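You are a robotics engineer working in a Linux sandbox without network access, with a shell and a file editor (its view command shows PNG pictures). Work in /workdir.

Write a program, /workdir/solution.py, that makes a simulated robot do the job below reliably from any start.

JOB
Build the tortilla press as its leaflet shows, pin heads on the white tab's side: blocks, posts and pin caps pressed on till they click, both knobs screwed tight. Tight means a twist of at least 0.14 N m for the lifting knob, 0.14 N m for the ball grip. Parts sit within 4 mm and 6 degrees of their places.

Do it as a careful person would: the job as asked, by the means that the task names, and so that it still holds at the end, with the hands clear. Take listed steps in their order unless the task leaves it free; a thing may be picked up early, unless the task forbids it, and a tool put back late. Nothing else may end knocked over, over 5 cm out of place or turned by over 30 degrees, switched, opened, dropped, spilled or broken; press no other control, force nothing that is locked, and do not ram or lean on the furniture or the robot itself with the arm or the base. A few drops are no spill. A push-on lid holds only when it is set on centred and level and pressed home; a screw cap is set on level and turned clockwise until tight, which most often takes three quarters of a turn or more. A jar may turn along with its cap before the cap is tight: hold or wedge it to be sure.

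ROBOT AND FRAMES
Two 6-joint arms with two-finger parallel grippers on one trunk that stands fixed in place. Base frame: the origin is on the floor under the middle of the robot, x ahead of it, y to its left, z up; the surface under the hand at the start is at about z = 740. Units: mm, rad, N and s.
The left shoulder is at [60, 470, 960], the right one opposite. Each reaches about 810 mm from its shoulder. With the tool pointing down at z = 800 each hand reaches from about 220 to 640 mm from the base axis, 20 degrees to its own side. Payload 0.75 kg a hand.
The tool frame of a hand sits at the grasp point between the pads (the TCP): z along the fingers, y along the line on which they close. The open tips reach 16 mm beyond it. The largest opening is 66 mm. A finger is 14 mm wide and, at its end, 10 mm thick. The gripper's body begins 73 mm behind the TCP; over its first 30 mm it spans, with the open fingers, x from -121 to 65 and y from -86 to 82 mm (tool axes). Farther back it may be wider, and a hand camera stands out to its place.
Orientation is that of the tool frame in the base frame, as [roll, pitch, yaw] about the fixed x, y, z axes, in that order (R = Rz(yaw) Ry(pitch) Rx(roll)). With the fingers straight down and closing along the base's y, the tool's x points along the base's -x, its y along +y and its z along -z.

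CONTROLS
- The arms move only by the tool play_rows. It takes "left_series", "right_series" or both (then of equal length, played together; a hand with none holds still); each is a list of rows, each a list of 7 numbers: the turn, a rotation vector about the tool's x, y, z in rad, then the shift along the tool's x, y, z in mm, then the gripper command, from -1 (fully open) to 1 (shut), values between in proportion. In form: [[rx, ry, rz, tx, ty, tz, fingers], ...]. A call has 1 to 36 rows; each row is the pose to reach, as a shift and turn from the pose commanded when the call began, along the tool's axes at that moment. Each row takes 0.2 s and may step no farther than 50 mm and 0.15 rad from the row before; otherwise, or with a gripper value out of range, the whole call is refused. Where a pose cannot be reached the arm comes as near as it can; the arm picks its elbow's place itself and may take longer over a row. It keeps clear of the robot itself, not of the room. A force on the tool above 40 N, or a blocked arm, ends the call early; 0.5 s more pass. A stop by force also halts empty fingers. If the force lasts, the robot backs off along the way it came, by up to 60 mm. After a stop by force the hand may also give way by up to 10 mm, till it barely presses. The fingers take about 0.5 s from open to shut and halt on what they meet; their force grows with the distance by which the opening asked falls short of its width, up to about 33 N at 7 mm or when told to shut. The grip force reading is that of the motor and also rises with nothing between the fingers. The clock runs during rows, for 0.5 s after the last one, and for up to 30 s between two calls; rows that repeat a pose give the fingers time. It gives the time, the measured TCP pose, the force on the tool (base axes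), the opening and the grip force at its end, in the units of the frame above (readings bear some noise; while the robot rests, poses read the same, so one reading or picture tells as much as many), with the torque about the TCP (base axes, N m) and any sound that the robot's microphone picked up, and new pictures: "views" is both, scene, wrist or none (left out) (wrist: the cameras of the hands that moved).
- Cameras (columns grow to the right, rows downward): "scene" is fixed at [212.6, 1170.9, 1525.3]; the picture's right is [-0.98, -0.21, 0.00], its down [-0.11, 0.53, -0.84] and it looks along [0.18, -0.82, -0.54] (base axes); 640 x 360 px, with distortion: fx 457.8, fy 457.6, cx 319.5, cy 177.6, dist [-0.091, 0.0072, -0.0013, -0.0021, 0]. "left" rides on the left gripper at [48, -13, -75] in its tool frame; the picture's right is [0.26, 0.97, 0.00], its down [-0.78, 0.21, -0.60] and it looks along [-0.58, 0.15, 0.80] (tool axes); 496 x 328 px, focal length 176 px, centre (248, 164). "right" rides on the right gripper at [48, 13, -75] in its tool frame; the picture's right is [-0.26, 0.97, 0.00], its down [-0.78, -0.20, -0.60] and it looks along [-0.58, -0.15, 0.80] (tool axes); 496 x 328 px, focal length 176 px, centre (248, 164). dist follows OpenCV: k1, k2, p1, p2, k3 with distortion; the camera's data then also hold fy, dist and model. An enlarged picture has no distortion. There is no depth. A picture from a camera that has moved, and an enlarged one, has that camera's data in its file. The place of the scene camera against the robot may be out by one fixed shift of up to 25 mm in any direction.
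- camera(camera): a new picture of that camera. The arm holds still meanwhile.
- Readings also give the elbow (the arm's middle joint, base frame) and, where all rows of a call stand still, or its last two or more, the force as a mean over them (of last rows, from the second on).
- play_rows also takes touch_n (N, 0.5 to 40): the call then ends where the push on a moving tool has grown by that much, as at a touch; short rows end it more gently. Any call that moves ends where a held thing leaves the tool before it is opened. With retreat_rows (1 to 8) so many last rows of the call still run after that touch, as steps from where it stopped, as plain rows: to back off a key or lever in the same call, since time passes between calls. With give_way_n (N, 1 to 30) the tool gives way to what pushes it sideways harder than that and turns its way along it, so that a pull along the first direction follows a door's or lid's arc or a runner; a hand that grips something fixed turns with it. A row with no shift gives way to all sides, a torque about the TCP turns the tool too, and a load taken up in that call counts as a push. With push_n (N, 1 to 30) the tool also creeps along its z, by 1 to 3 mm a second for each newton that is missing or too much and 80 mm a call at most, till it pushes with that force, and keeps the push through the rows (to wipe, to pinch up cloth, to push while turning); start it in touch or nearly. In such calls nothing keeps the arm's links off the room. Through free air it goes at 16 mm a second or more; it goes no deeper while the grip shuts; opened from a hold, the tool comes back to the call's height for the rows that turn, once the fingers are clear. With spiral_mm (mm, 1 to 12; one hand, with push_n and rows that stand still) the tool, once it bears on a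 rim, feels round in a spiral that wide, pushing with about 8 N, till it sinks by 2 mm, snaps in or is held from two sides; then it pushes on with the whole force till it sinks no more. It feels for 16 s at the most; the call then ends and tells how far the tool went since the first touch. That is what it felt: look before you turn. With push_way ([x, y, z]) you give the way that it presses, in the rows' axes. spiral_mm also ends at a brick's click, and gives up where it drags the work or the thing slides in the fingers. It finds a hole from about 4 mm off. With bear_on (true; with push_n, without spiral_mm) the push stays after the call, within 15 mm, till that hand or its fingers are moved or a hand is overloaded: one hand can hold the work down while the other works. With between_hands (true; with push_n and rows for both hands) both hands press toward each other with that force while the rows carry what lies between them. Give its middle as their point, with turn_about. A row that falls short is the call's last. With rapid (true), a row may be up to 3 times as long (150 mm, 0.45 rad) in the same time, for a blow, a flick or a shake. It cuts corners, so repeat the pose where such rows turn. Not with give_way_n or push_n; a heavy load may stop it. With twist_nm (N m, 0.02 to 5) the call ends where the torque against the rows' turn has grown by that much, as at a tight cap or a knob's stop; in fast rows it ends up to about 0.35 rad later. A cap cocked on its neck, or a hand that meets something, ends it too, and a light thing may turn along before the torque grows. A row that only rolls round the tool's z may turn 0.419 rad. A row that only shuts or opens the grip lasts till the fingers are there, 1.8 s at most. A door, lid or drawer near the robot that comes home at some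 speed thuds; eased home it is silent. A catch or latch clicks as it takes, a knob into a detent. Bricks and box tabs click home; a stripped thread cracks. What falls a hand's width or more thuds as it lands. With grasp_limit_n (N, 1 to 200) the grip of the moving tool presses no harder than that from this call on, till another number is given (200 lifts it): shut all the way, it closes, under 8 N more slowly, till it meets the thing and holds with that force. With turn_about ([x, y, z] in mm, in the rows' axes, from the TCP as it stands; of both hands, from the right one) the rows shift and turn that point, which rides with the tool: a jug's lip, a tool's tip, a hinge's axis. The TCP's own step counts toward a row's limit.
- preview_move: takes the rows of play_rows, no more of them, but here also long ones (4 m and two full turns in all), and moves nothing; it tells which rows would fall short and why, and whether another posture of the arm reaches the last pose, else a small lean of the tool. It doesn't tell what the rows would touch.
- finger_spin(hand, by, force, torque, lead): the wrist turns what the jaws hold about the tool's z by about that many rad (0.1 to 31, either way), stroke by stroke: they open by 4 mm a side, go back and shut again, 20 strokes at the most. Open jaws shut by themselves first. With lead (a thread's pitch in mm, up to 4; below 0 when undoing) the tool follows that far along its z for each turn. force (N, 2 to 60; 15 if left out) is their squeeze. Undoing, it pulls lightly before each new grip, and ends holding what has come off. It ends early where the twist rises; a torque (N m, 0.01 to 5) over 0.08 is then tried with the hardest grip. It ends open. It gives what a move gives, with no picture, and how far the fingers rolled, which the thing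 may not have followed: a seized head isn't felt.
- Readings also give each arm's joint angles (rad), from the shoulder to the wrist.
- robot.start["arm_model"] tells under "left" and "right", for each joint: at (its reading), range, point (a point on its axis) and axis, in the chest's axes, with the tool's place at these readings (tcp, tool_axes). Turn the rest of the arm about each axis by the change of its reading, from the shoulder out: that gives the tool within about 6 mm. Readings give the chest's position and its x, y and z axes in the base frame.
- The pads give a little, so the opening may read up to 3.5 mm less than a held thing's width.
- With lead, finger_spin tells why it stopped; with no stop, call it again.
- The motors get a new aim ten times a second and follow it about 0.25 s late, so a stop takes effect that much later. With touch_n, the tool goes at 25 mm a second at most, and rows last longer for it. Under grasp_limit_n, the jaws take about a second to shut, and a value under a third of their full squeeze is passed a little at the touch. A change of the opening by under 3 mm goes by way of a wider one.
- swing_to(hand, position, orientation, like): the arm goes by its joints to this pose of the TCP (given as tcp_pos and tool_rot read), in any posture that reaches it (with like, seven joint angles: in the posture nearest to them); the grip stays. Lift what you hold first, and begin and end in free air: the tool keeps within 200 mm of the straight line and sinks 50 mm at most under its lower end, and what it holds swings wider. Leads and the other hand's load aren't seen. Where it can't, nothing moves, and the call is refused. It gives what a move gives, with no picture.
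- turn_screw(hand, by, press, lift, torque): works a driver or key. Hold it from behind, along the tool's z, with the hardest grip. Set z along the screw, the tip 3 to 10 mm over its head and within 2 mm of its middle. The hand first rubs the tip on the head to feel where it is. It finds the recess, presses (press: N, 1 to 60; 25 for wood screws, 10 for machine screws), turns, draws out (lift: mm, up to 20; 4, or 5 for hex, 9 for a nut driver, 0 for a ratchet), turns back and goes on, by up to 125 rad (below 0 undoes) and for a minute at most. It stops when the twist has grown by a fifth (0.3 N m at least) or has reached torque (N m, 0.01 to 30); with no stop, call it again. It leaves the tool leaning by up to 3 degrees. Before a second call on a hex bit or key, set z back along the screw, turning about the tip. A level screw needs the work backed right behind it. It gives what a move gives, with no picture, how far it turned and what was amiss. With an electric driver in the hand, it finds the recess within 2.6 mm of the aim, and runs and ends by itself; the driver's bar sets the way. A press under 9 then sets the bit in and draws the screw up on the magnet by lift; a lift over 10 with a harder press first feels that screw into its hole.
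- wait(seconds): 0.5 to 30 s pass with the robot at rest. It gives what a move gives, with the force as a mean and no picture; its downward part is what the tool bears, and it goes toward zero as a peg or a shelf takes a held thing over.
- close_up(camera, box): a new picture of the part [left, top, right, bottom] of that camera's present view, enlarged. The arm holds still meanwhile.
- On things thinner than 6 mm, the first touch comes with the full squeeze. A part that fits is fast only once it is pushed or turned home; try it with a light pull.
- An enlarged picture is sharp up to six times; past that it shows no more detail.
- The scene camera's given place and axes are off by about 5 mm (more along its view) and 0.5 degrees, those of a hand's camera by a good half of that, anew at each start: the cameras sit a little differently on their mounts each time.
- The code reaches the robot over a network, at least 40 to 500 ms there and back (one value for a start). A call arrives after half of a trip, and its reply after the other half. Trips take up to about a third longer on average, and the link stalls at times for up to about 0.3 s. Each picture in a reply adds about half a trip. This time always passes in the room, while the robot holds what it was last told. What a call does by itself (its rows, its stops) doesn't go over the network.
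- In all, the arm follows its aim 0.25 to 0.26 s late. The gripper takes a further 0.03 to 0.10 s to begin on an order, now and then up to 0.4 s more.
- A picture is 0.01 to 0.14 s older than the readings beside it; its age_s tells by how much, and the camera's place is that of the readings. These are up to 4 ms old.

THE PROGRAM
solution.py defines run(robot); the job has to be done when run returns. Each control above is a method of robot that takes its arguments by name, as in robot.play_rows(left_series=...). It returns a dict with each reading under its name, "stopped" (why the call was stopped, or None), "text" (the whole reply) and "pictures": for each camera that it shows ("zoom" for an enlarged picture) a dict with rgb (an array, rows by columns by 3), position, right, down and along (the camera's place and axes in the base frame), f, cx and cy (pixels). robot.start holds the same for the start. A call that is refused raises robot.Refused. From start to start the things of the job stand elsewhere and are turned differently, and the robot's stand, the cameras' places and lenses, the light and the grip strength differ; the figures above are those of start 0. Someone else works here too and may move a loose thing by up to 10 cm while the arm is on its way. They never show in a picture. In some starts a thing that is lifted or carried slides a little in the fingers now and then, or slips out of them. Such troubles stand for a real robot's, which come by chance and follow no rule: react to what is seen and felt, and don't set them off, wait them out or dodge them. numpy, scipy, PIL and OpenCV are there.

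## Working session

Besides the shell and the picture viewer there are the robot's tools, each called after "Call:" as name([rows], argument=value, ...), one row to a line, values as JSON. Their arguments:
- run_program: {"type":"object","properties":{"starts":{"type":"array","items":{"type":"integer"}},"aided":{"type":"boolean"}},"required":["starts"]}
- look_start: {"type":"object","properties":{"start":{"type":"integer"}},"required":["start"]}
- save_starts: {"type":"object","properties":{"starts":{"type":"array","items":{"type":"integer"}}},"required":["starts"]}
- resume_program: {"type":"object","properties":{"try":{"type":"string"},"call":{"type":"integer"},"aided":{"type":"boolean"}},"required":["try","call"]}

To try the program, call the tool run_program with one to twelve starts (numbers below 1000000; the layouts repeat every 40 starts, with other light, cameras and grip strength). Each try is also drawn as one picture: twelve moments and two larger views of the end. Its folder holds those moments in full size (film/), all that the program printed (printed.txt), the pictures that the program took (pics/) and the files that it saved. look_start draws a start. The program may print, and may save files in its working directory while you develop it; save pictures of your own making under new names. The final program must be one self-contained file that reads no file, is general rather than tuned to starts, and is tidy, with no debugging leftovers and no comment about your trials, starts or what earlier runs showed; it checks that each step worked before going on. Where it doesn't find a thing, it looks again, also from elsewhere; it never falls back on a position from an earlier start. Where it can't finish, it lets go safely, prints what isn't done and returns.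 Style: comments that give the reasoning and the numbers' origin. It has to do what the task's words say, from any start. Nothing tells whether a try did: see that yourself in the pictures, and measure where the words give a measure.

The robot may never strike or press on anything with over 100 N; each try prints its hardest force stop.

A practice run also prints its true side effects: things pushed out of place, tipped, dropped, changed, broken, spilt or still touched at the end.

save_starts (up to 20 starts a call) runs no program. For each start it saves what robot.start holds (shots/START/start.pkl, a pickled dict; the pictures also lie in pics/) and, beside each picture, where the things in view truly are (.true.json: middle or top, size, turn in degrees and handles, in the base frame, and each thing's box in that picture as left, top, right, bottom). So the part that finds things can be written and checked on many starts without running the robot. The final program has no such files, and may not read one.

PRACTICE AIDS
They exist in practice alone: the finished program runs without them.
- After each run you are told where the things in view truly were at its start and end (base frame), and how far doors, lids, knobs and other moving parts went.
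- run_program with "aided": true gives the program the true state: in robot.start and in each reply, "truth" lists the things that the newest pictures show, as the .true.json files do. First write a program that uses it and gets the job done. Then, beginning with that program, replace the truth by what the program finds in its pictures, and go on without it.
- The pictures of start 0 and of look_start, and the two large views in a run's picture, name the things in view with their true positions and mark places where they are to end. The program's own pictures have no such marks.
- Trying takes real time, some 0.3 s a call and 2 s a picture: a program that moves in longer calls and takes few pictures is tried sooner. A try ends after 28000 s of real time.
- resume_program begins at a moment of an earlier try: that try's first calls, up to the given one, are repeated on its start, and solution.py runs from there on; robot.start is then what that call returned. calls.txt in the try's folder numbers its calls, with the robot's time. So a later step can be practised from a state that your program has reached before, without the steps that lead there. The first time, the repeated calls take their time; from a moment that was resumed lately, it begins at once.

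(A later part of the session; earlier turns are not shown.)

```bash
cd /workdir; ls; wc -l src/*.py dev/*.py solution.py; cat solution.py
```

```text
dev
keep_011_1
keep_011_2
keep_012_2
layouts.py
mont.py
pics
runs
shots
solution.py
src
start0
tr.sh
v
   210 src/a_geom.py
   129 src/b_parts.py
   273 src/c_vision.py
    99 src/d_belief.py
   317 src/e_arm.py
   147 src/f_world.py
   271 src/g_plan.py
   256 src/h_skills.py
   234 src/k_job.py
    17 dev/an1.py
    16 dev/an10.py
    30 dev/an11.py
    15 dev/an12.py
    17 dev/an13.py
     8 dev/an14.py
    36 dev/an2.py
    22 dev/an20.py
    16 dev/an21.py
    15 dev/an22.py
     6 dev/an23.py
    27 dev/an3.py
    24 dev/an4.py
    23 dev/an5.py
    25 dev/an6.py
    11 dev/an7.py
    22 dev/an8.py
    22 dev/an9.py
    10 dev/dry.py
    23 dev/dry2.py
    23 dev/dry3.py
    10 dev/dry4.py
    80 dev/ex.py
    65 dev/exp026.py
   165 dev/harness.py
     7 dev/load.py
    43 dev/mock.py
    24 dev/refit.py
    46 dev/shp.py
    25 dev/shp2.py
    27 dev/shp3.py
    12 dev/shp4.py
    13 dev/shp5.py
    14 dev/t1.py
     9 dev/t2.py
    10 dev/t3.py
    14 dev/t4.py
    50 dev/vz.py
    16 solution.py
  2974 total
import sys; sys.path.insert(0,'/workdir/dev')
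from harness import *
from prog import *
def run(robot):
    trace_all()
    J=Job(Proxy(robot)); w=S.world=J.world; cheat(w,start_no()); H=J.hands; base=J.base=w.all('base')[0]
    for a in w.arms: w.park(a)
    for a in w.arms[::-1]:
        H.go(a,w.viewpoints(a,np.array([400,100*a.sign,750]),260)[0][1]); w.find_fingers(a); w.see(a,base)
    for name,f,*a in J.steps():
        try: log('#### step',name); f(*a); log('clicked',w.link.clicked); snap([x for x in w.arms if x.pose[2,3]<950][0],'end')
        except Exception:
            traceback.print_exc(limit=-3)
            for x in w.arms: snap(x,'fail')
            break
    finish()
```

```bash
cd /workdir; cat src/a_geom.py src/b_parts.py
```

```text
import copy
import functools
import itertools

import cv2
import numpy as np
from scipy.spatial import ConvexHull

# ----------------------------------------------------------------------------------------------
# Poses: 4 x 4 matrices, in mm and rad
# ----------------------------------------------------------------------------------------------
X, Y, Z = np.eye(3)
DEG = np.pi / 180


def unit(v):
    v = np.asarray(v, float)
    return v / np.maximum(np.linalg.norm(v, axis=-1, keepdims=True), 1e-12)


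def rot(vector):
    return cv2.Rodrigues(np.asarray(vector, float))[0]


def rotvec(R):
    w = np.array([R[2, 1] - R[1, 2], R[0, 2] - R[2, 0], R[1, 0] - R[0, 1]]) / 2
    sin, cos = np.linalg.norm(w), (np.trace(R[:3, :3]) - 1) / 2
    if cos < -0.99:
        return cv2.Rodrigues(np.ascontiguousarray(R[:3, :3]))[0].ravel()
    return w * (np.arctan2(sin, cos) / sin if sin > 1e-9 else 1.0)


def frame(R=None, p=(0, 0, 0)):
    T = np.eye(4)
    if R is not None:
        T[:3, :3] = R
    T[:3, 3] = p
    return T


def shift(x=0.0, y=0.0, z=0.0):
    return frame(None, (x, y, z))


def turn(vector):
    return frame(rot(vector))


def inv(T):
    return frame(T[:3, :3].T, -T[:3, :3].T @ T[:3, 3])


def apply(T, points):
    return np.asarray(points, float) @ T[:3, :3].T + T[:3, 3]


def moved(T, vector):
    """T shifted along the axes of the frame that it is given in."""
    return frame(T[:3, :3], T[:3, 3] + vector)


def square(R):
    u, _, vt = np.linalg.svd(np.asarray(R, float))
    return u @ vt


def between(A, B, share):
    return frame(A[:3, :3] @ rot(share * rotvec(A[:3, :3].T @ B[:3, :3])),
                 A[:3, 3] + share * (B[:3, 3] - A[:3, 3]))


def difference(A, B):
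    """Shift and turn that take A to B, along the outer axes."""
    return np.r_[B[:3, 3] - A[:3, 3], rotvec(B[:3, :3] @ A[:3, :3].T)]


def wrap(angle, period=2 * np.pi):
    return (angle + period / 2) % period - period / 2


def yaw_of(T):
    return np.arctan2(T[1, 0] - T[0, 1], T[0, 0] + T[1, 1])


# ----------------------------------------------------------------------------------------------
# Shapes: unions of convex pieces, with extra lines for holes and recesses
# ----------------------------------------------------------------------------------------------
class Piece:
    """The convex hull of some corners, grown by a radius that rounds its edges."""

    def __init__(self, corners, radius=0.0, colour=None, creases=True):
        corners = np.asarray(corners, float)
        hull = ConvexHull(corners)
        normals = hull.equations[:, :3]
        edges = []
        for face, (triangle, neighbours) in enumerate(zip(hull.simplices, hull.neighbors)):
            for k, other in enumerate(neighbours):
                if other > face and normals[face] @ normals[other] < 0.99999:
                    edges.append((triangle[k - 1], triangle[k - 2], face, other))
        a, b, first, second = np.array(edges).T
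        self.corners, self.radius, self.colour, self.creases = corners[hull.vertices], radius, colour, creases
        self.starts, self.ends = corners[a], corners[b]
        self.first, self.second = normals[first], normals[second]
        self.sharp = creases & (np.sum(self.first * self.second, 1) < 0.5)
        planes = np.unique(hull.equations.round(5) + 0.0, axis=0)
        self.normals, self.offsets = planes[:, :3], radius - planes[:, 3]
        self.low, self.high = corners.min(0) - radius, corners.max(0) + radius
        self.middle = (self.low + self.high) / 2
        self.reach = np.linalg.norm(corners - self.middle, axis=1).max() + radius

    def distance(self, points):
        """Distance outside the piece (a lower bound beside its edges), negative inside."""
        return (points @ self.normals.T - self.offsets).max(-1)

    def hides(self, points, eye, grow):
        """Whether the line of sight from each point to the eye runs through the piece."""
        room = self.offsets + grow - points @ self.normals.T
        rate = (eye - points) @ self.normals.T
        with np.errstate(divide="ignore", invalid="ignore"):
            at = room / rate
        enters = np.where(rate < 0, at, 0).max(1).clip(0)
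        leaves = np.where(rate >= 0, at, 1).min(1).clip(None, 1)
        return enters < leaves


def box(x, y, z, radius=0.0, colour=None, creases=True):
    spans = [(low + radius, high - radius) for low, high in (x, y, z)]
    return Piece(list(itertools.product(*spans)), radius, colour, creases)


def ring(radius, count=32, first=0.0, last=2 * np.pi):
    angles = np.linspace(first, last, count + 1)
    return radius * np.c_[np.cos(angles), np.sin(angles), np.zeros(count + 1)]


def lathe(profile, place=np.eye(4), colour=None, sides=24, radius=0.0, creases=True):
    """A body of revolution about the z of place, from (radius, z) pairs."""
    # 1.006: a polygon of 24 sides is on average that much narrower than its circle.
    corners = np.vstack([ring(1.006 * r, sides)[:-1] + z * Z for r, z in profile])
    return Piece(apply(place, corners), radius, colour, creases)


class Shape:
    def __init__(self, pieces, lines=(), margin=-0.3, true_from=-np.inf):
        """lines: (points of a polyline, normal of the face that it is drawn on).
        margin: how far round itself it spoils the edges of things behind it.
        true_from: the z from which on its edges are those of the real thing."""
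        self.pieces, self.lines, self.margin, self.true_from = list(pieces), list(lines), margin, true_from
        self.corners = np.vstack([piece.corners for piece in self.pieces])
        self.middle = (self.corners.min(0) + self.corners.max(0)) / 2
        self.reach = np.linalg.norm(self.corners - self.middle, axis=1).max()

    def joined(self, other, pose):
        """This shape with another one fixed to it."""
        pieces = [Piece(apply(pose, piece.corners), piece.radius, piece.colour, piece.creases) for piece in other.pieces]
        lines = [(apply(pose, points), pose[:3, :3] @ normal) for points, normal in other.lines]
        return Shape(self.pieces + pieces, self.lines + lines)

    def distance(self, points, enough=40.0):
        """The least distance of some points from the shape, or enough."""
        for piece in self.pieces:
            near = ((points > piece.low - enough) & (points < piece.high + enough)).all(1)
            if near.any():
                enough = min(enough, piece.distance(points[near]).min())
        return enough

    def skin(self):
        """Points along all edges, for checks of clearance; closer together on small pieces."""
        points = []
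        for piece in self.pieces:
            for start, end in zip(piece.starts, piece.ends):
                count = int(np.linalg.norm(end - start) / np.clip(piece.reach / 8, 5, 12)) + 2
                points.append(np.linspace(start, end, count))
        points = np.vstack(points)
        return points[np.unique(np.round(points / 2.5), axis=0, return_index=True)[1]]

    def hides(self, points, eye, owners=-1):
        """Which points the shape hides from an eye. No piece hides the points that it owns."""
        hidden = np.zeros(len(points), bool)
        ways = unit(points - eye)
        for index, piece in enumerate(self.pieces):
            near = np.linalg.norm(np.cross(ways, piece.middle - eye), axis=1) < piece.reach + self.margin + 1
            near &= ~hidden & (owners != index)
            if near.any():
                hidden[near] = piece.hides(points[near], eye, self.margin)
        return hidden

    def edges(self, eye):
        """The edges that face an eye: starts, ends, the way out of the outline (0 for an inner
        edge) and the index of the piece (-1 for a drawn line)."""
        found = []
        for index, piece in enumerate(self.pieces):
            sight = eye - piece.starts
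            a, b = np.sum(piece.first * sight, 1), np.sum(piece.second * sight, 1)
            outline = (a > 0) != (b > 0)
            # An inner edge beside a face seen at a grazing angle merges with the outline.
            inner = piece.sharp & (np.minimum(a, b) > 0.1 * np.linalg.norm(sight, axis=1))
            take = outline | inner
            starts, ends = piece.starts[take], piece.ends[take]
            mean = unit(piece.first[take] + piece.second[take])
            out = unit(np.cross(ends - starts, sight[take]))
            out *= np.where(np.sum(out * mean, 1) < 0, -1, 1)[:, None] * outline[take, None]
            lift = piece.radius * np.where(outline[take, None], out, mean)
            found.append((starts + lift, ends + lift, out, np.full(len(out), index)))
        for points, normal in self.lines:
            if unit(eye - points[0]) @ normal > 0.15:
                count = len(points) - 1
                found.append((points[:-1], points[1:], np.zeros((count, 3)), np.full(count, -1)))
        return [np.concatenate(column) for column in zip(*found)]
# ----------------------------------------------------------------------------------------------
# The kit. Sizes are measured from close pictures of the parts. All parts that stand have their
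# origin in the middle of their foot; on the press, x runs from the hinge to the posts and the
# white tab lies towards -y. Pins and caps have z along the way in which the pins go in.
# ----------------------------------------------------------------------------------------------
TABLE = 740.0
ACROSS = turn(-np.pi / 2 * X)        # lays z along +y
HALF_TURN = turn(np.pi * Z)
DOWN = np.diag([-1.0, 1.0, -1.0])    # a tool that points down and closes along y
FEET = 2.0                           # the base's board stands this far above the table
DECK = 20.0                          # the base's top
DOWEL = 10.5                         # how far dowels and studs stand out
AXLE_X = 92.0                        # both pins lie this far from the middle
HINGE_ROW, POST_ROW = 30.0, 19.0     # the dowel rows' distances from the middle line
HINGE_HOLE, POST_HOLE = 12.0, 50.0   # the holes' heights in block and post
HEAD = 12.0                          # a pin head's length
PIN_LENGTH = {"long pin": 86.0, "short pin": 64.0}
PLATE_STUD, LEVER_STUD = np.array([40.3, -52.0, 20.0]), np.array([-102.0, 0.0, 20.0])
LEVER_HOLE = 102.5
# Where the parts belong on the base. A cap sits 1 mm from the block or post.
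UPRIGHT_SEATS = [(kind, shift(end * AXLE_X, side * row, DECK))
                 for kind, end, row in (("block", -1, HINGE_ROW), ("post", 1, POST_ROW)) for side in (1, -1)]
DISC_SEAT, PLATE_SEAT, LEVER_SEAT = shift(z=17), shift(0.5, 0, 22), shift(AXLE_X - LEVER_HOLE, 0, 60.3)
PIN_SEATS = {"long pin": shift(-AXLE_X, -HINGE_ROW - 8, DECK + HINGE_HOLE) @ ACROSS,
             "short pin": shift(AXLE_X, -POST_ROW - 8, DECK + POST_HOLE) @ ACROSS}
CAP_SEATS = {kind: PIN_SEATS[kind] @ shift(z=length - 9) for kind, length in PIN_LENGTH.items()}


def cross_hole(x, z, half_width, radius=4.85):
    return [(apply(shift(x, side * half_width, z) @ ACROSS, ring(radius, 16)), side * Y) for side in (1, -1)]


def slab(outline, half_width, radius, colour):
    """An outline of (x, z) pairs, drawn out along y."""
    return Piece([(x, side * (half_width - radius), z) for x, z in outline for side in (1, -1)], radius, colour)


def arc(x, z, radius, first, last):
    return [(x + a, z + b) for a, b, _ in ring(radius, 8, first * DEG, last * DEG)]


def stud(foot):
    return lathe([(3, -1), (3, 11)], shift(*foot), "steel", 12, creases=False)


def base_shape():
    dowels = [lathe([(3, -1), (3, 8.4), (1.8, DOWEL)], shift(end * AXLE_X + along, side * row, DECK), "dowel", 12,
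                    creases=False)
              for end, row in ((-1, HINGE_ROW), (1, POST_ROW)) for side in (1, -1) for along in (12, -12)]
    return Shape([box((-115, 115), (-75, 75), (0, DECK), 1, "dark")] + dowels)


def upright_shape(height, hole):
    return Shape([box((-20, 20), (-8, 8), (0, height), 1.2, "oak")], cross_hole(0, hole, 8))


def disc_shape():
    return Shape([lathe([(64, 0), (64, 4)], colour="white", sides=48), box((-11, 11), (-95, -62), (0, 3.6), 0, "white"),
                  box((-11, 11), (-96.5, -81.3), (0, 22), 1.5, "white")])


def plate_shape():
    tongue = slab(arc(-92.5, 10, 9, 90, 270) + [(-67, 1), (-67, 19)], 21, 0, "dark")
    return Shape([box((-68.6, 68.6), (-70, 70), (0, 20), 1, "dark"), box((-40, 40), (-15, 15), (19.5, 38.3), 1, "oak"),
                  tongue, stud(PLATE_STUD)], cross_hole(-92.5, 10, 21))


def lever_shape():
    bar = slab(arc(LEVER_HOLE, 10, 9, -90, 90) + [(-111.5, 1), (-111.5, 19)], 10, 1, "oak")
    return Shape([bar, stud(LEVER_STUD)], cross_hole(LEVER_HOLE, 10, 10))


def pin_shape(length):
    """Bright steel mirrors what is round it, so it has no colour to go by."""
    return Shape([lathe([(8, -HEAD), (8.5, 0.5 - HEAD), (8.5, -0.5), (8, 0)], creases=False),
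                  lathe([(4, -1), (4, length - 2), (2.7, length)], sides=16, creases=False)],
                 [(ring(8.2, 24) - HEAD * Z, -Z), (ring(8.2, 24), Z)])


def cap_shape():
    return Shape([lathe([(7, 0), (8, 1), (8, 14), (7, 15)], colour="red")],
                 [(ring(4.6, 16), -Z), (ring(7, 24), -Z), (ring(7, 24) + 15 * Z, Z)])


def knob_shape():
    return Shape([lathe([(12.25, 0), (12.25, 18), (10.5, 20)], colour="black")], [(ring(10.5, 24) + 20 * Z, Z)])


def ball_shape():
    ball = [(15 * np.sin(a), 24.5 - 15 * np.cos(a)) for a in np.linspace(0.4, np.pi - 0.01, 12)]
    return Shape([lathe(ball, colour="green", creases=False), lathe([(9, 0), (9, 14)], colour="green")])


def rest_shape():
    bars = [box((-68, 0), (y - 3.75, y + 3.75), (5, 17), 0.5) for y in (-25.8, 12.3)]
    return Shape([box((-68, 68), (-55, 55), (0, 6), 1, "oak"), box((2, 68), (-7.5, 8), (5, 12.5), 0.5)] + bars)


def finger_pieces(gap):
    """The fingers' outline, fitted to pictures from the hands' own cameras. Each row is a cross
    section: z, x from and to, inner and outer face beyond the opening."""
    blade = [(16, -2, 8, 0, 2), (-20, -14.7, 15, 3.5, 19), (-60, -29, 23, 7.5, 38)]
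    root = [(-22, -15, 17, 5, 18), (-50, -30, 30, 9, 32), (-73, -32, 32, 9, 45)]
    return [Piece([(x, side * (gap / 2 + y), z) for z, *spans in sections for x in spans[:2] for y in spans[2:]],
                  colour="black", creases=False) for sections in (blade, root) for side in (1, -1)]


@functools.lru_cache(None)
def fingers(gap):
    return Shape(finger_pieces(gap), margin=0.8, true_from=-8)


# Behind the fingers: the rail, the hand's camera, the box on the hand's back, and the wrist.
HAND_BODY = [box((-35, 35), (-86, 86), (-108, -73)), box((35, 68), (-28, 28), (-105, -68)),
             box((-121, -35), (-26, 26), (-152, -92)), box((-38, 38), (-38, 38), (-235, -108))]


@functools.lru_cache(None)
def hand(gap):
    pads = [box((-7, 7), sorted([side * gap / 2, side * (gap / 2 + 10)]), (-8, 16)) for side in (1, -1)]
    return Shape(finger_pieces(gap) + pads + HAND_BODY, margin=3)


SHAPES = {"base": base_shape(), "block": upright_shape(26, HINGE_HOLE), "post": upright_shape(65, POST_HOLE),
          "disc": disc_shape(), "plate": plate_shape(), "lever": lever_shape(), "cap": cap_shape(),
          "knob": knob_shape(), "ball": ball_shape(), "rest": rest_shape(),
          **{kind: pin_shape(length) for kind, length in PIN_LENGTH.items()}}
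# In N, from the parts' sizes; the soft arm sinks by 2.5 mm for each.
WEIGHTS = {"plate": 3.0, "disc": 0.6, "lever": 0.6, "long pin": 0.5, "short pin": 0.4, "post": 0.3}
```

```bash
cd /workdir; cat src/c_vision.py src/d_belief.py
```

```text
# ----------------------------------------------------------------------------------------------
# Fitting shapes to the edges in pictures
# ----------------------------------------------------------------------------------------------
# Brightness and two colour differences. The colours count double: shadows and wood grain are
# mostly steps in brightness, the outlines of the parts are steps in colour too.
OPPONENT = np.array([[0.33, 0.34, 0.33], [1.6, -1.6, 0.0], [0.8, 0.8, -1.6]], np.float32)

# The materials as Gaussians over (log R/G, log G/B, log G), with the table's own colour moved to
# TABLE_TINT: name, mean, standard deviations, correlations (first with second, first with third,
# second with third).
TABLE_TINT = np.array([0.19, 0.28])
MATERIALS = [
    ("table", (0.19, 0.28, 5.08), (0.03, 0.05, 0.25), (0.6, -0.4, -0.3)),
    ("dark", (0.34, 0.21, 4.3), (0.08, 0.11, 0.35), (0.85, 0.0, 0.0)),
    ("oak", (0.39, 0.50, 4.65), (0.08, 0.12, 0.35), (0.7, -0.4, -0.3)),
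    ("white", (0.04, 0.03, 5.3), (0.04, 0.05, 0.25), (0.5, 0.0, 0.0)),
    ("grey", (0.03, -0.02, 4.6), (0.08, 0.10, 0.4), (0.7, 0.0, 0.0)),
    ("black", (0.03, -0.02, 3.5), (0.11, 0.13, 0.4), (0.6, 0.0, 0.0)),
    ("green", (-0.55, 0.42, 4.4), (0.22, 0.14, 0.4), (-0.5, 0.0, 0.0)),
    ("red", (1.05, 0.05, 3.9), (0.25, 0.10, 0.4), (0.3, -0.5, 0.0)),
]
# What each kind of piece may look like.
LOOKS = {"dark": ("dark",), "oak": ("oak",), "dowel": ("table", "oak"), "white": ("white", "grey"),
         "steel": ("white", "grey", "black"), "black": ("black", "grey"), "green": ("green",),
         "red": ("red",), "table": ("table",)}


def log_colours(rgb):
    logs = np.log(np.asarray(rgb, np.float32) + 6)
    return np.stack([logs[..., 0] - logs[..., 1], logs[..., 1] - logs[..., 2], logs[..., 1]], -1)


def table_tint(rgb):
    """The colour cast of a camera, from the table's colour in a wide picture (mean shift)."""
    values, mode = log_colours(rgb[::3, ::3]).reshape(-1, 3), np.r_[TABLE_TINT, 5.1]
    for width in (1.6, 1.2, 1.0, 1.0, 1.0):
        weights = np.exp(-0.5 * (((values - mode) / (width * np.array([0.05, 0.08, 0.3]))) ** 2).sum(1))
        mode = weights @ values / (weights.sum() + 1e-9)
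    return mode[:2] - TABLE_TINT


class Picture:
    def __init__(self, data, tint=(0.0, 0.0)):
        self.rgb = np.asarray(data["rgb"], np.uint8)
        self.height, self.width = self.rgb.shape[:2]
        self.f, self.centre = data["f"], np.array([data["cx"], data["cy"]]) - 0.5
        self.read = frame(square(np.array([data["right"], data["down"], data["along"]]).T),
                          data["position"])
        smooth = cv2.GaussianBlur(self.rgb.astype(np.float32), (0, 0), 0.6)
        self.colours = smooth @ OPPONENT.T
        self.logs = log_colours(smooth) - np.float32([*tint, 0])
        self.steps, self.odds = None, None

    def looks(self, kind):
        """For each pixel the chance that it shows this kind of piece."""
        if self.odds is None:
            odds = {}
            for name, mean, deviations, (ab, ac, bc) in MATERIALS:
                cover = np.outer(deviations, deviations) * [[1, ab, ac], [ab, 1, bc], [ac, bc, 1]]
                whiten = np.linalg.inv(np.linalg.cholesky(cover)).astype(np.float32)
                far = (((self.logs - np.float32(mean)) @ whiten.T) ** 2) @ np.ones(3, np.float32)
                # Student's t with 9 degrees of freedom: shadows and glare lie far out.
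                odds[name] = odds.get(name, 0) + np.linalg.det(whiten) / (1 + far / 9) ** 6
            total = sum(odds.values()) + np.float32(0.02)
            self.odds = {look: sum(odds[name] for name in names) / total for look, names in LOOKS.items()}
        return self.odds[kind]

    def project(self, points):
        return self.f * points[..., :2] / np.maximum(points[..., 2:], 1.0) + self.centre

    def rays(self, pixels):
        flat = (np.asarray(pixels, float) - self.centre) / self.f
        return np.concatenate([flat, np.ones_like(flat[..., :1])], -1)

    def inside(self, pixels, margin=0):
        return ((pixels >= margin) & (pixels <= np.array([self.width, self.height]) - 1 - margin)).all(-1)

    def sample(self, image, pixels):
        flat = pixels.reshape(len(pixels), -1, 2).astype(np.float32)
        values = cv2.remap(image, flat, None, cv2.INTER_LINEAR, borderMode=cv2.BORDER_REPLICATE)
        return values.reshape(pixels.shape[:-1] + image.shape[2:])

    def step_maps(self):
        """For 8 directions: how strong a step across that direction each pixel shows (0 to 1)."""
        if self.steps is None:
            smooth = cv2.GaussianBlur(self.colours, (0, 0), 0.7)
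            level = cv2.GaussianBlur(smooth[..., 0], (0, 0), 2.0)[..., None] + 20
            du = cv2.Sobel(smooth, cv2.CV_32F, 1, 0, scale=1 / 8) / level
            dv = cv2.Sobel(smooth, cv2.CV_32F, 0, 1, scale=1 / 8) / level
            uu, uv, vv = (du * du).sum(-1), (du * dv).sum(-1), (dv * dv).sum(-1)
            self.steps = np.zeros((8,) + uu.shape, np.float32)
            for k in range(8):
                c, s = np.cos(k * np.pi / 8), np.sin(k * np.pi / 8)
                across = c * c * uu + 2 * c * s * uv + s * s * vv
                along = uu + vv - across
                strength = np.sqrt(np.maximum(across - 4 * along, 0))
                self.steps[k] = cv2.dilate(strength / (strength + 0.04), np.ones((3, 3)))
        return self.steps

    def find_steps(self, pixels, normals, kinds, span):
        """The four best steps within span pixels across each point: offsets and strengths. On an
        outline, a step counts in full only where the piece's colour ends at it."""
        offsets = np.arange(-span - 2, span + 3)
        tangents = normals[:, ::-1] * [1, -1]
        grid = (pixels[:, None, None] + offsets[:, None, None] * normals[:, None, None]
                + np.array([-1.5, 0, 1.5])[:, None] * tangents[:, None, None])
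        profile = self.sample(self.colours, grid).mean(2)
        slope = np.linalg.norm(profile[:, 2:] - profile[:, :-2], axis=-1) / 2
        before, peak, after = slope[:, :-2], slope[:, 1:-1], slope[:, 2:]
        level = (profile[:, :-4, 0] + profile[:, 4:, 0]) / 2 + 20
        strength = np.where((peak > before) & (peak >= after), peak / level, 0)
        at = offsets[2:-2] + np.clip((after - before) / (2 * (2 * peak - before - after) + 1e-6), -0.5, 0.5)
        strength = strength ** 2 / (strength ** 2 + 0.035 ** 2)
        for kind in set(kinds) - {""}:
            which = kinds == kind
            own = self.sample(self.looks(kind), grid[which]).mean(2)
            strength[which] *= 0.2 + 0.8 * np.clip(1.5 * (own[:, :-4] - own[:, 4:]), 0, 1)
        best = np.argsort(-strength, 1)[:, :4]
        return np.take_along_axis(at, best, 1), np.take_along_axis(strength, best, 1)


class Outline:
    """Points along the visible edges of a shape in one picture."""

    def __init__(self, picture, shape, pose, blockers=(), spacing=4.0, most=400):
        """pose and the blockers' poses are given in the camera's frame."""
        eye = inv(pose)[:3, 3]
        starts, ends, out, piece = shape.edges(eye)
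        a, b = apply(pose, starts), apply(pose, ends)
        length = np.linalg.norm(picture.project(a) - picture.project(b), axis=1)
        length = np.minimum(length, 3 * picture.width) * (np.maximum(a[:, 2], b[:, 2]) > 20)
        total = np.r_[0, np.cumsum(length)]
        along = np.arange(spacing / 2, total[-1], spacing)
        edge = np.searchsorted(total, along, "right") - 1
        share = (along - total[edge]) / length[edge]
        points = starts[edge] + share[:, None] * (ends - starts)[edge]
        seen = apply(pose, points)
        keep = np.flatnonzero((seen[:, 2] > 20) & picture.inside(picture.project(seen), 4)
                              & (points[:, 2] > shape.true_from))
        keep = keep[~shape.hides(points[keep], eye, piece[edge[keep]])]
        for other, other_pose in blockers:
            back = inv(other_pose)
            keep = keep[~other.hides(apply(back, seen[keep]), back[:3, 3])]
        self.in_view = len(keep) / max(len(along), 1)
        if len(keep) > most:
            spacing *= len(keep) / most
            keep = keep[np.linspace(0, len(keep) - 1, most).astype(int)]
        edge = edge[keep]
        self.scale = picture.f / seen[keep, 2]
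        # Neighbouring points err alike: 32 pixels or 12 mm of an edge are worth one reading.
        self.worth = spacing / np.maximum(32, 12 * self.scale)
        self.picture, self.points, self.piece = picture, points[keep], piece[edge]
        self.ways, self.out = unit(ends - starts)[edge], out[edge]
        self.pixels = picture.project(seen[keep])
        tangents = unit(picture.project(apply(pose, self.points + 0.1 * self.ways)) - self.pixels)
        self.normals = tangents[:, ::-1] * [1, -1]
        outward = picture.project(apply(pose, self.points + 0.1 * self.out)) - self.pixels
        self.normals *= np.where(np.sum(outward * self.normals, 1) < 0, -1, 1)[:, None]
        self.outer = self.out.any(1)
        self.kinds = np.where(self.outer, np.array([p.colour or "" for p in shape.pieces])[self.piece], "")

    def best_shift(self, reach):
        """The shift in pixels, up to reach, that lays the outline best on the picture's steps."""
        maps = self.picture.step_maps()
        bins = np.round(np.arctan2(self.normals[:, 1], self.normals[:, 0]) / (np.pi / 8)).astype(int) % 8
        rim, size = reach + 4, 2 * reach + 1
        padded = np.pad(maps, ((0, 0), (rim, rim), (rim, rim)), constant_values=0.2)
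        own = {kind: np.pad(self.picture.looks(kind), rim, mode="edge") for kind in set(self.kinds) - {""}}

        def window(image, pixel):
            u, v = np.round(pixel).astype(int) + 4
            return image[v:v + size, u:u + size]

        score = np.zeros((size, size), np.float32)
        for k, pixel, normal, kind in zip(bins, self.pixels, self.normals, self.kinds):
            if kind:
                ends = window(own[kind], pixel - 3 * normal) - window(own[kind], pixel + 3 * normal)
                score += window(padded[k], pixel) * (0.2 + 0.8 * np.maximum(ends, 0))
            else:
                score += 0.4 * window(padded[k], pixel)
        score = cv2.GaussianBlur(score, (0, 0), 1.0)
        v, u = np.mgrid[-reach:reach + 1, -reach:reach + 1]
        best = np.argmax(score * (1 - 0.15 * (u * u + v * v) / reach ** 2))
        return np.array([u.flat[best], v.flat[best]], float)

    def rates(self, pose):
        """Pixels that each point moves in u and v for a shift and turn of the shape in its own axes."""
        seen = apply(pose, self.points)
        slope = np.zeros((len(seen), 2, 3))
        slope[:, 0, 0] = slope[:, 1, 1] = 1
        slope[:, :, 2] = -seen[:, :2] / seen[:, 2:]
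        slope = (slope * (self.picture.f / seen[:, 2])[:, None, None]) @ pose[:3, :3]
        return np.concatenate([slope, np.cross(self.points[:, None], slope)], 2)


def nudged(pose, step):
    return pose @ frame(rot(step[3:]), step[:3])


def own_difference(A, B):
    D = inv(A) @ B
    return np.r_[D[:3, 3], rotvec(D)]


class Fit:
    """The pose of a shape in the camera's frame, from pictures taken at one place.

    spread is the covariance of the guess, as a shift and turn in the shape's own axes.
    support is the share of the visible outline that found its edge."""

    def __init__(self, pictures, shape, guess, spread, blockers=(), start=None, slide=True):
        self.pose = guess if start is None else start
        self.support, self.count, self.spread = 0.0, 0, spread
        weight = np.linalg.inv(spread)
        widest = sorted(pictures, key=lambda picture: picture.f)[:1]
        if slide:
            self.slide(widest[0], shape, spread, blockers)
        for used, span, widths in ((widest, 20, (12, 8, 5)), (pictures, 9, (4, 2.5, 1.5)),
                                   (pictures, 4, (1.5, 1.0, 0.8))):
            self.outlines = [Outline(picture, shape, self.pose, blockers) for picture in used]
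            self.outlines = [outline for outline in self.outlines if len(outline.points)]
            self.count = sum(len(outline.points) for outline in self.outlines)
            if self.count < 8:
                self.support = 0.0
                continue
            found = [o.picture.find_steps(o.pixels, o.normals, o.kinds, span) for o in self.outlines]
            offsets, strengths = (np.vstack(column) for column in zip(*found))
            rates = np.vstack([np.einsum("nk,nkj->nj", o.normals, o.rates(self.pose)) for o in self.outlines])
            trust = np.concatenate([np.where(o.outer, 1.0, 0.5) * o.worth for o in self.outlines])
            scale = np.concatenate([o.scale for o in self.outlines])
            prior, step = own_difference(guess, self.pose), np.zeros(6)
            for width in np.repeat(widths, 3):
                # The shapes themselves are good to about 0.1 mm.
                error = np.hypot(0.5 * width, 0.1 * scale)
                misses = (offsets - (rates @ step)[:, None]) / error[:, None]
                odds = strengths * np.exp(-0.5 * (misses / 2) ** 2)
                shares = odds / (odds.sum(1, keepdims=True) + 0.1)
                worth = trust / error ** 2
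                information = (rates.T * (shares.sum(1) * worth)) @ rates + weight
                step = np.linalg.solve(information, rates.T @ ((shares * offsets).sum(1) * worth) - weight @ prior)
            self.pose, self.spread = nudged(self.pose, step), np.linalg.inv(information)
            self.hits = (strengths * np.exp(-0.5 * (misses / 3) ** 2)).max(1)
            self.support = float(np.average(self.hits, weights=trust))
        off = own_difference(guess, self.pose)
        self.surprise = float(np.sqrt(off @ weight @ off))

    def slide(self, picture, shape, spread, blockers):
        """A first, wide search: the outline slides over the picture as a whole."""
        outline = Outline(picture, shape, self.pose, blockers, most=200)
        if len(outline.points) < 8:
            return
        rates = outline.rates(self.pose).mean(0)
        pixel_spread = rates @ spread @ rates.T
        reach = int(np.clip(3 * np.sqrt(np.linalg.eigvalsh(pixel_spread)[-1]), 4, 90))
        gain = spread @ rates.T @ np.linalg.inv(pixel_spread + 0.01 * np.eye(2))
        self.pose = nudged(self.pose, gain @ outline.best_shift(reach))


def carry(T):
    """Takes a small shift and turn of one frame to that of a frame which stands at T in it."""
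    R, p = T[:3, :3], T[:3, 3]
    A = np.zeros((6, 6))
    A[:3, :3] = A[3:, 3:] = R.T
    A[:3, 3:] = R.T @ np.cross(np.eye(3), p).T
    return A


def carried(spread, T):
    return carry(T) @ spread @ carry(T).T


def spread_of(shifts, degrees):
    return np.diag(np.r_[np.ones(3) * shifts, np.ones(3) * degrees * DEG] ** 2)
# ----------------------------------------------------------------------------------------------
# What is known: a Kalman filter over the arms' errors and the poses of all things
# ----------------------------------------------------------------------------------------------
class Belief:
    """The unknowns come in sixes. Each six belongs to an Offset, which holds its best value."""
    SIZE = 6 * 32

    def __init__(self):
        self.cover, self.offsets = np.zeros((self.SIZE, self.SIZE)), []

    def spread(self, rates):
        return rates @ self.cover @ rates.T

    def settle(self, rates, before, change, after):
        """Something that depends on the unknowns by these rates was known with the covariance
        before. A measurement changed it, and left the covariance after."""
        gain = self.cover @ rates.T @ np.linalg.inv(before)
        for offset, step in zip(self.offsets, (gain @ change).reshape(-1, 6)):
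            offset.nudge(step)
        cover = self.cover - gain @ (before - after) @ gain.T
        self.cover = (cover + cover.T) / 2

    def observe(self, rates, miss, errors):
        before = self.spread(rates) + np.diag(np.square(errors))
        self.settle(rates, before, np.asarray(miss, float), 0 * before)


class Offset:
    """Six unknowns: a pose, or a value for each joint."""

    def __init__(self, belief, value, spread):
        self.belief, self.slot = belief, slice(6 * len(belief.offsets), 6 * len(belief.offsets) + 6)
        belief.offsets.append(self)
        self.rates = np.eye(belief.SIZE)[self.slot]
        self.reset(value, spread)

    def nudge(self, step):
        self.value = nudged(self.value, step) if self.value.ndim == 2 else self.value + step

    def loosen(self, spread, keep=1.0):
        self.belief.cover[self.slot] *= keep
        self.belief.cover[:, self.slot] *= keep
        self.belief.cover[self.slot, self.slot] += spread

    def reset(self, value, spread):
        self.value = np.array(value, float)
        self.loosen(spread, keep=0.0)

    def follow(self, value, rates):
        """From now on it stands for something that depends on the unknowns by these rates."""
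        change = np.eye(self.belief.SIZE)
        change[self.slot] = rates
        self.value, self.belief.cover = value, change @ self.belief.cover @ change.T

    def upon(self, pose, rates):
        return pose @ self.value, carry(self.value) @ rates + self.rates


def relative(outer, inner):
    """One (pose, rates) pair as seen from another."""
    pose = inv(outer[0]) @ inner[0]
    return pose, inner[1] - carry(pose) @ outer[1]


ROOM = (np.eye(4), np.zeros((6, Belief.SIZE)))


class Thing:
    """A part. It rides on its holder: an arm, another part, or nothing."""

    def __init__(self, belief, kind, pose, spread):
        self.kind, self.holder, self.place = kind, None, Offset(belief, pose, spread)

    def shape(self):
        return SHAPES[self.kind]

    @property
    def pose(self):
        return self.place.value if self.holder is None else self.holder.pose @ self.place.value

    @property
    def root(self):
        return self.holder.root if isinstance(self.holder, Thing) else self

    @property
    def middle(self):
        return apply(self.pose, self.shape.middle)

    def known(self):
        return self.place.upon(*(ROOM if self.holder is None else self.holder.known()))

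    def ride_on(self, holder):
        self.place.follow(*relative(ROOM if holder is None else holder.known(), self.known()))
        self.holder = holder

    def loosen(self, shifts, degrees):
        """It may have moved by so much, about its middle and along the room's axes."""
        self.place.loosen(carried(spread_of(shifts, degrees), inv(shift(*self.middle)) @ self.pose))
```

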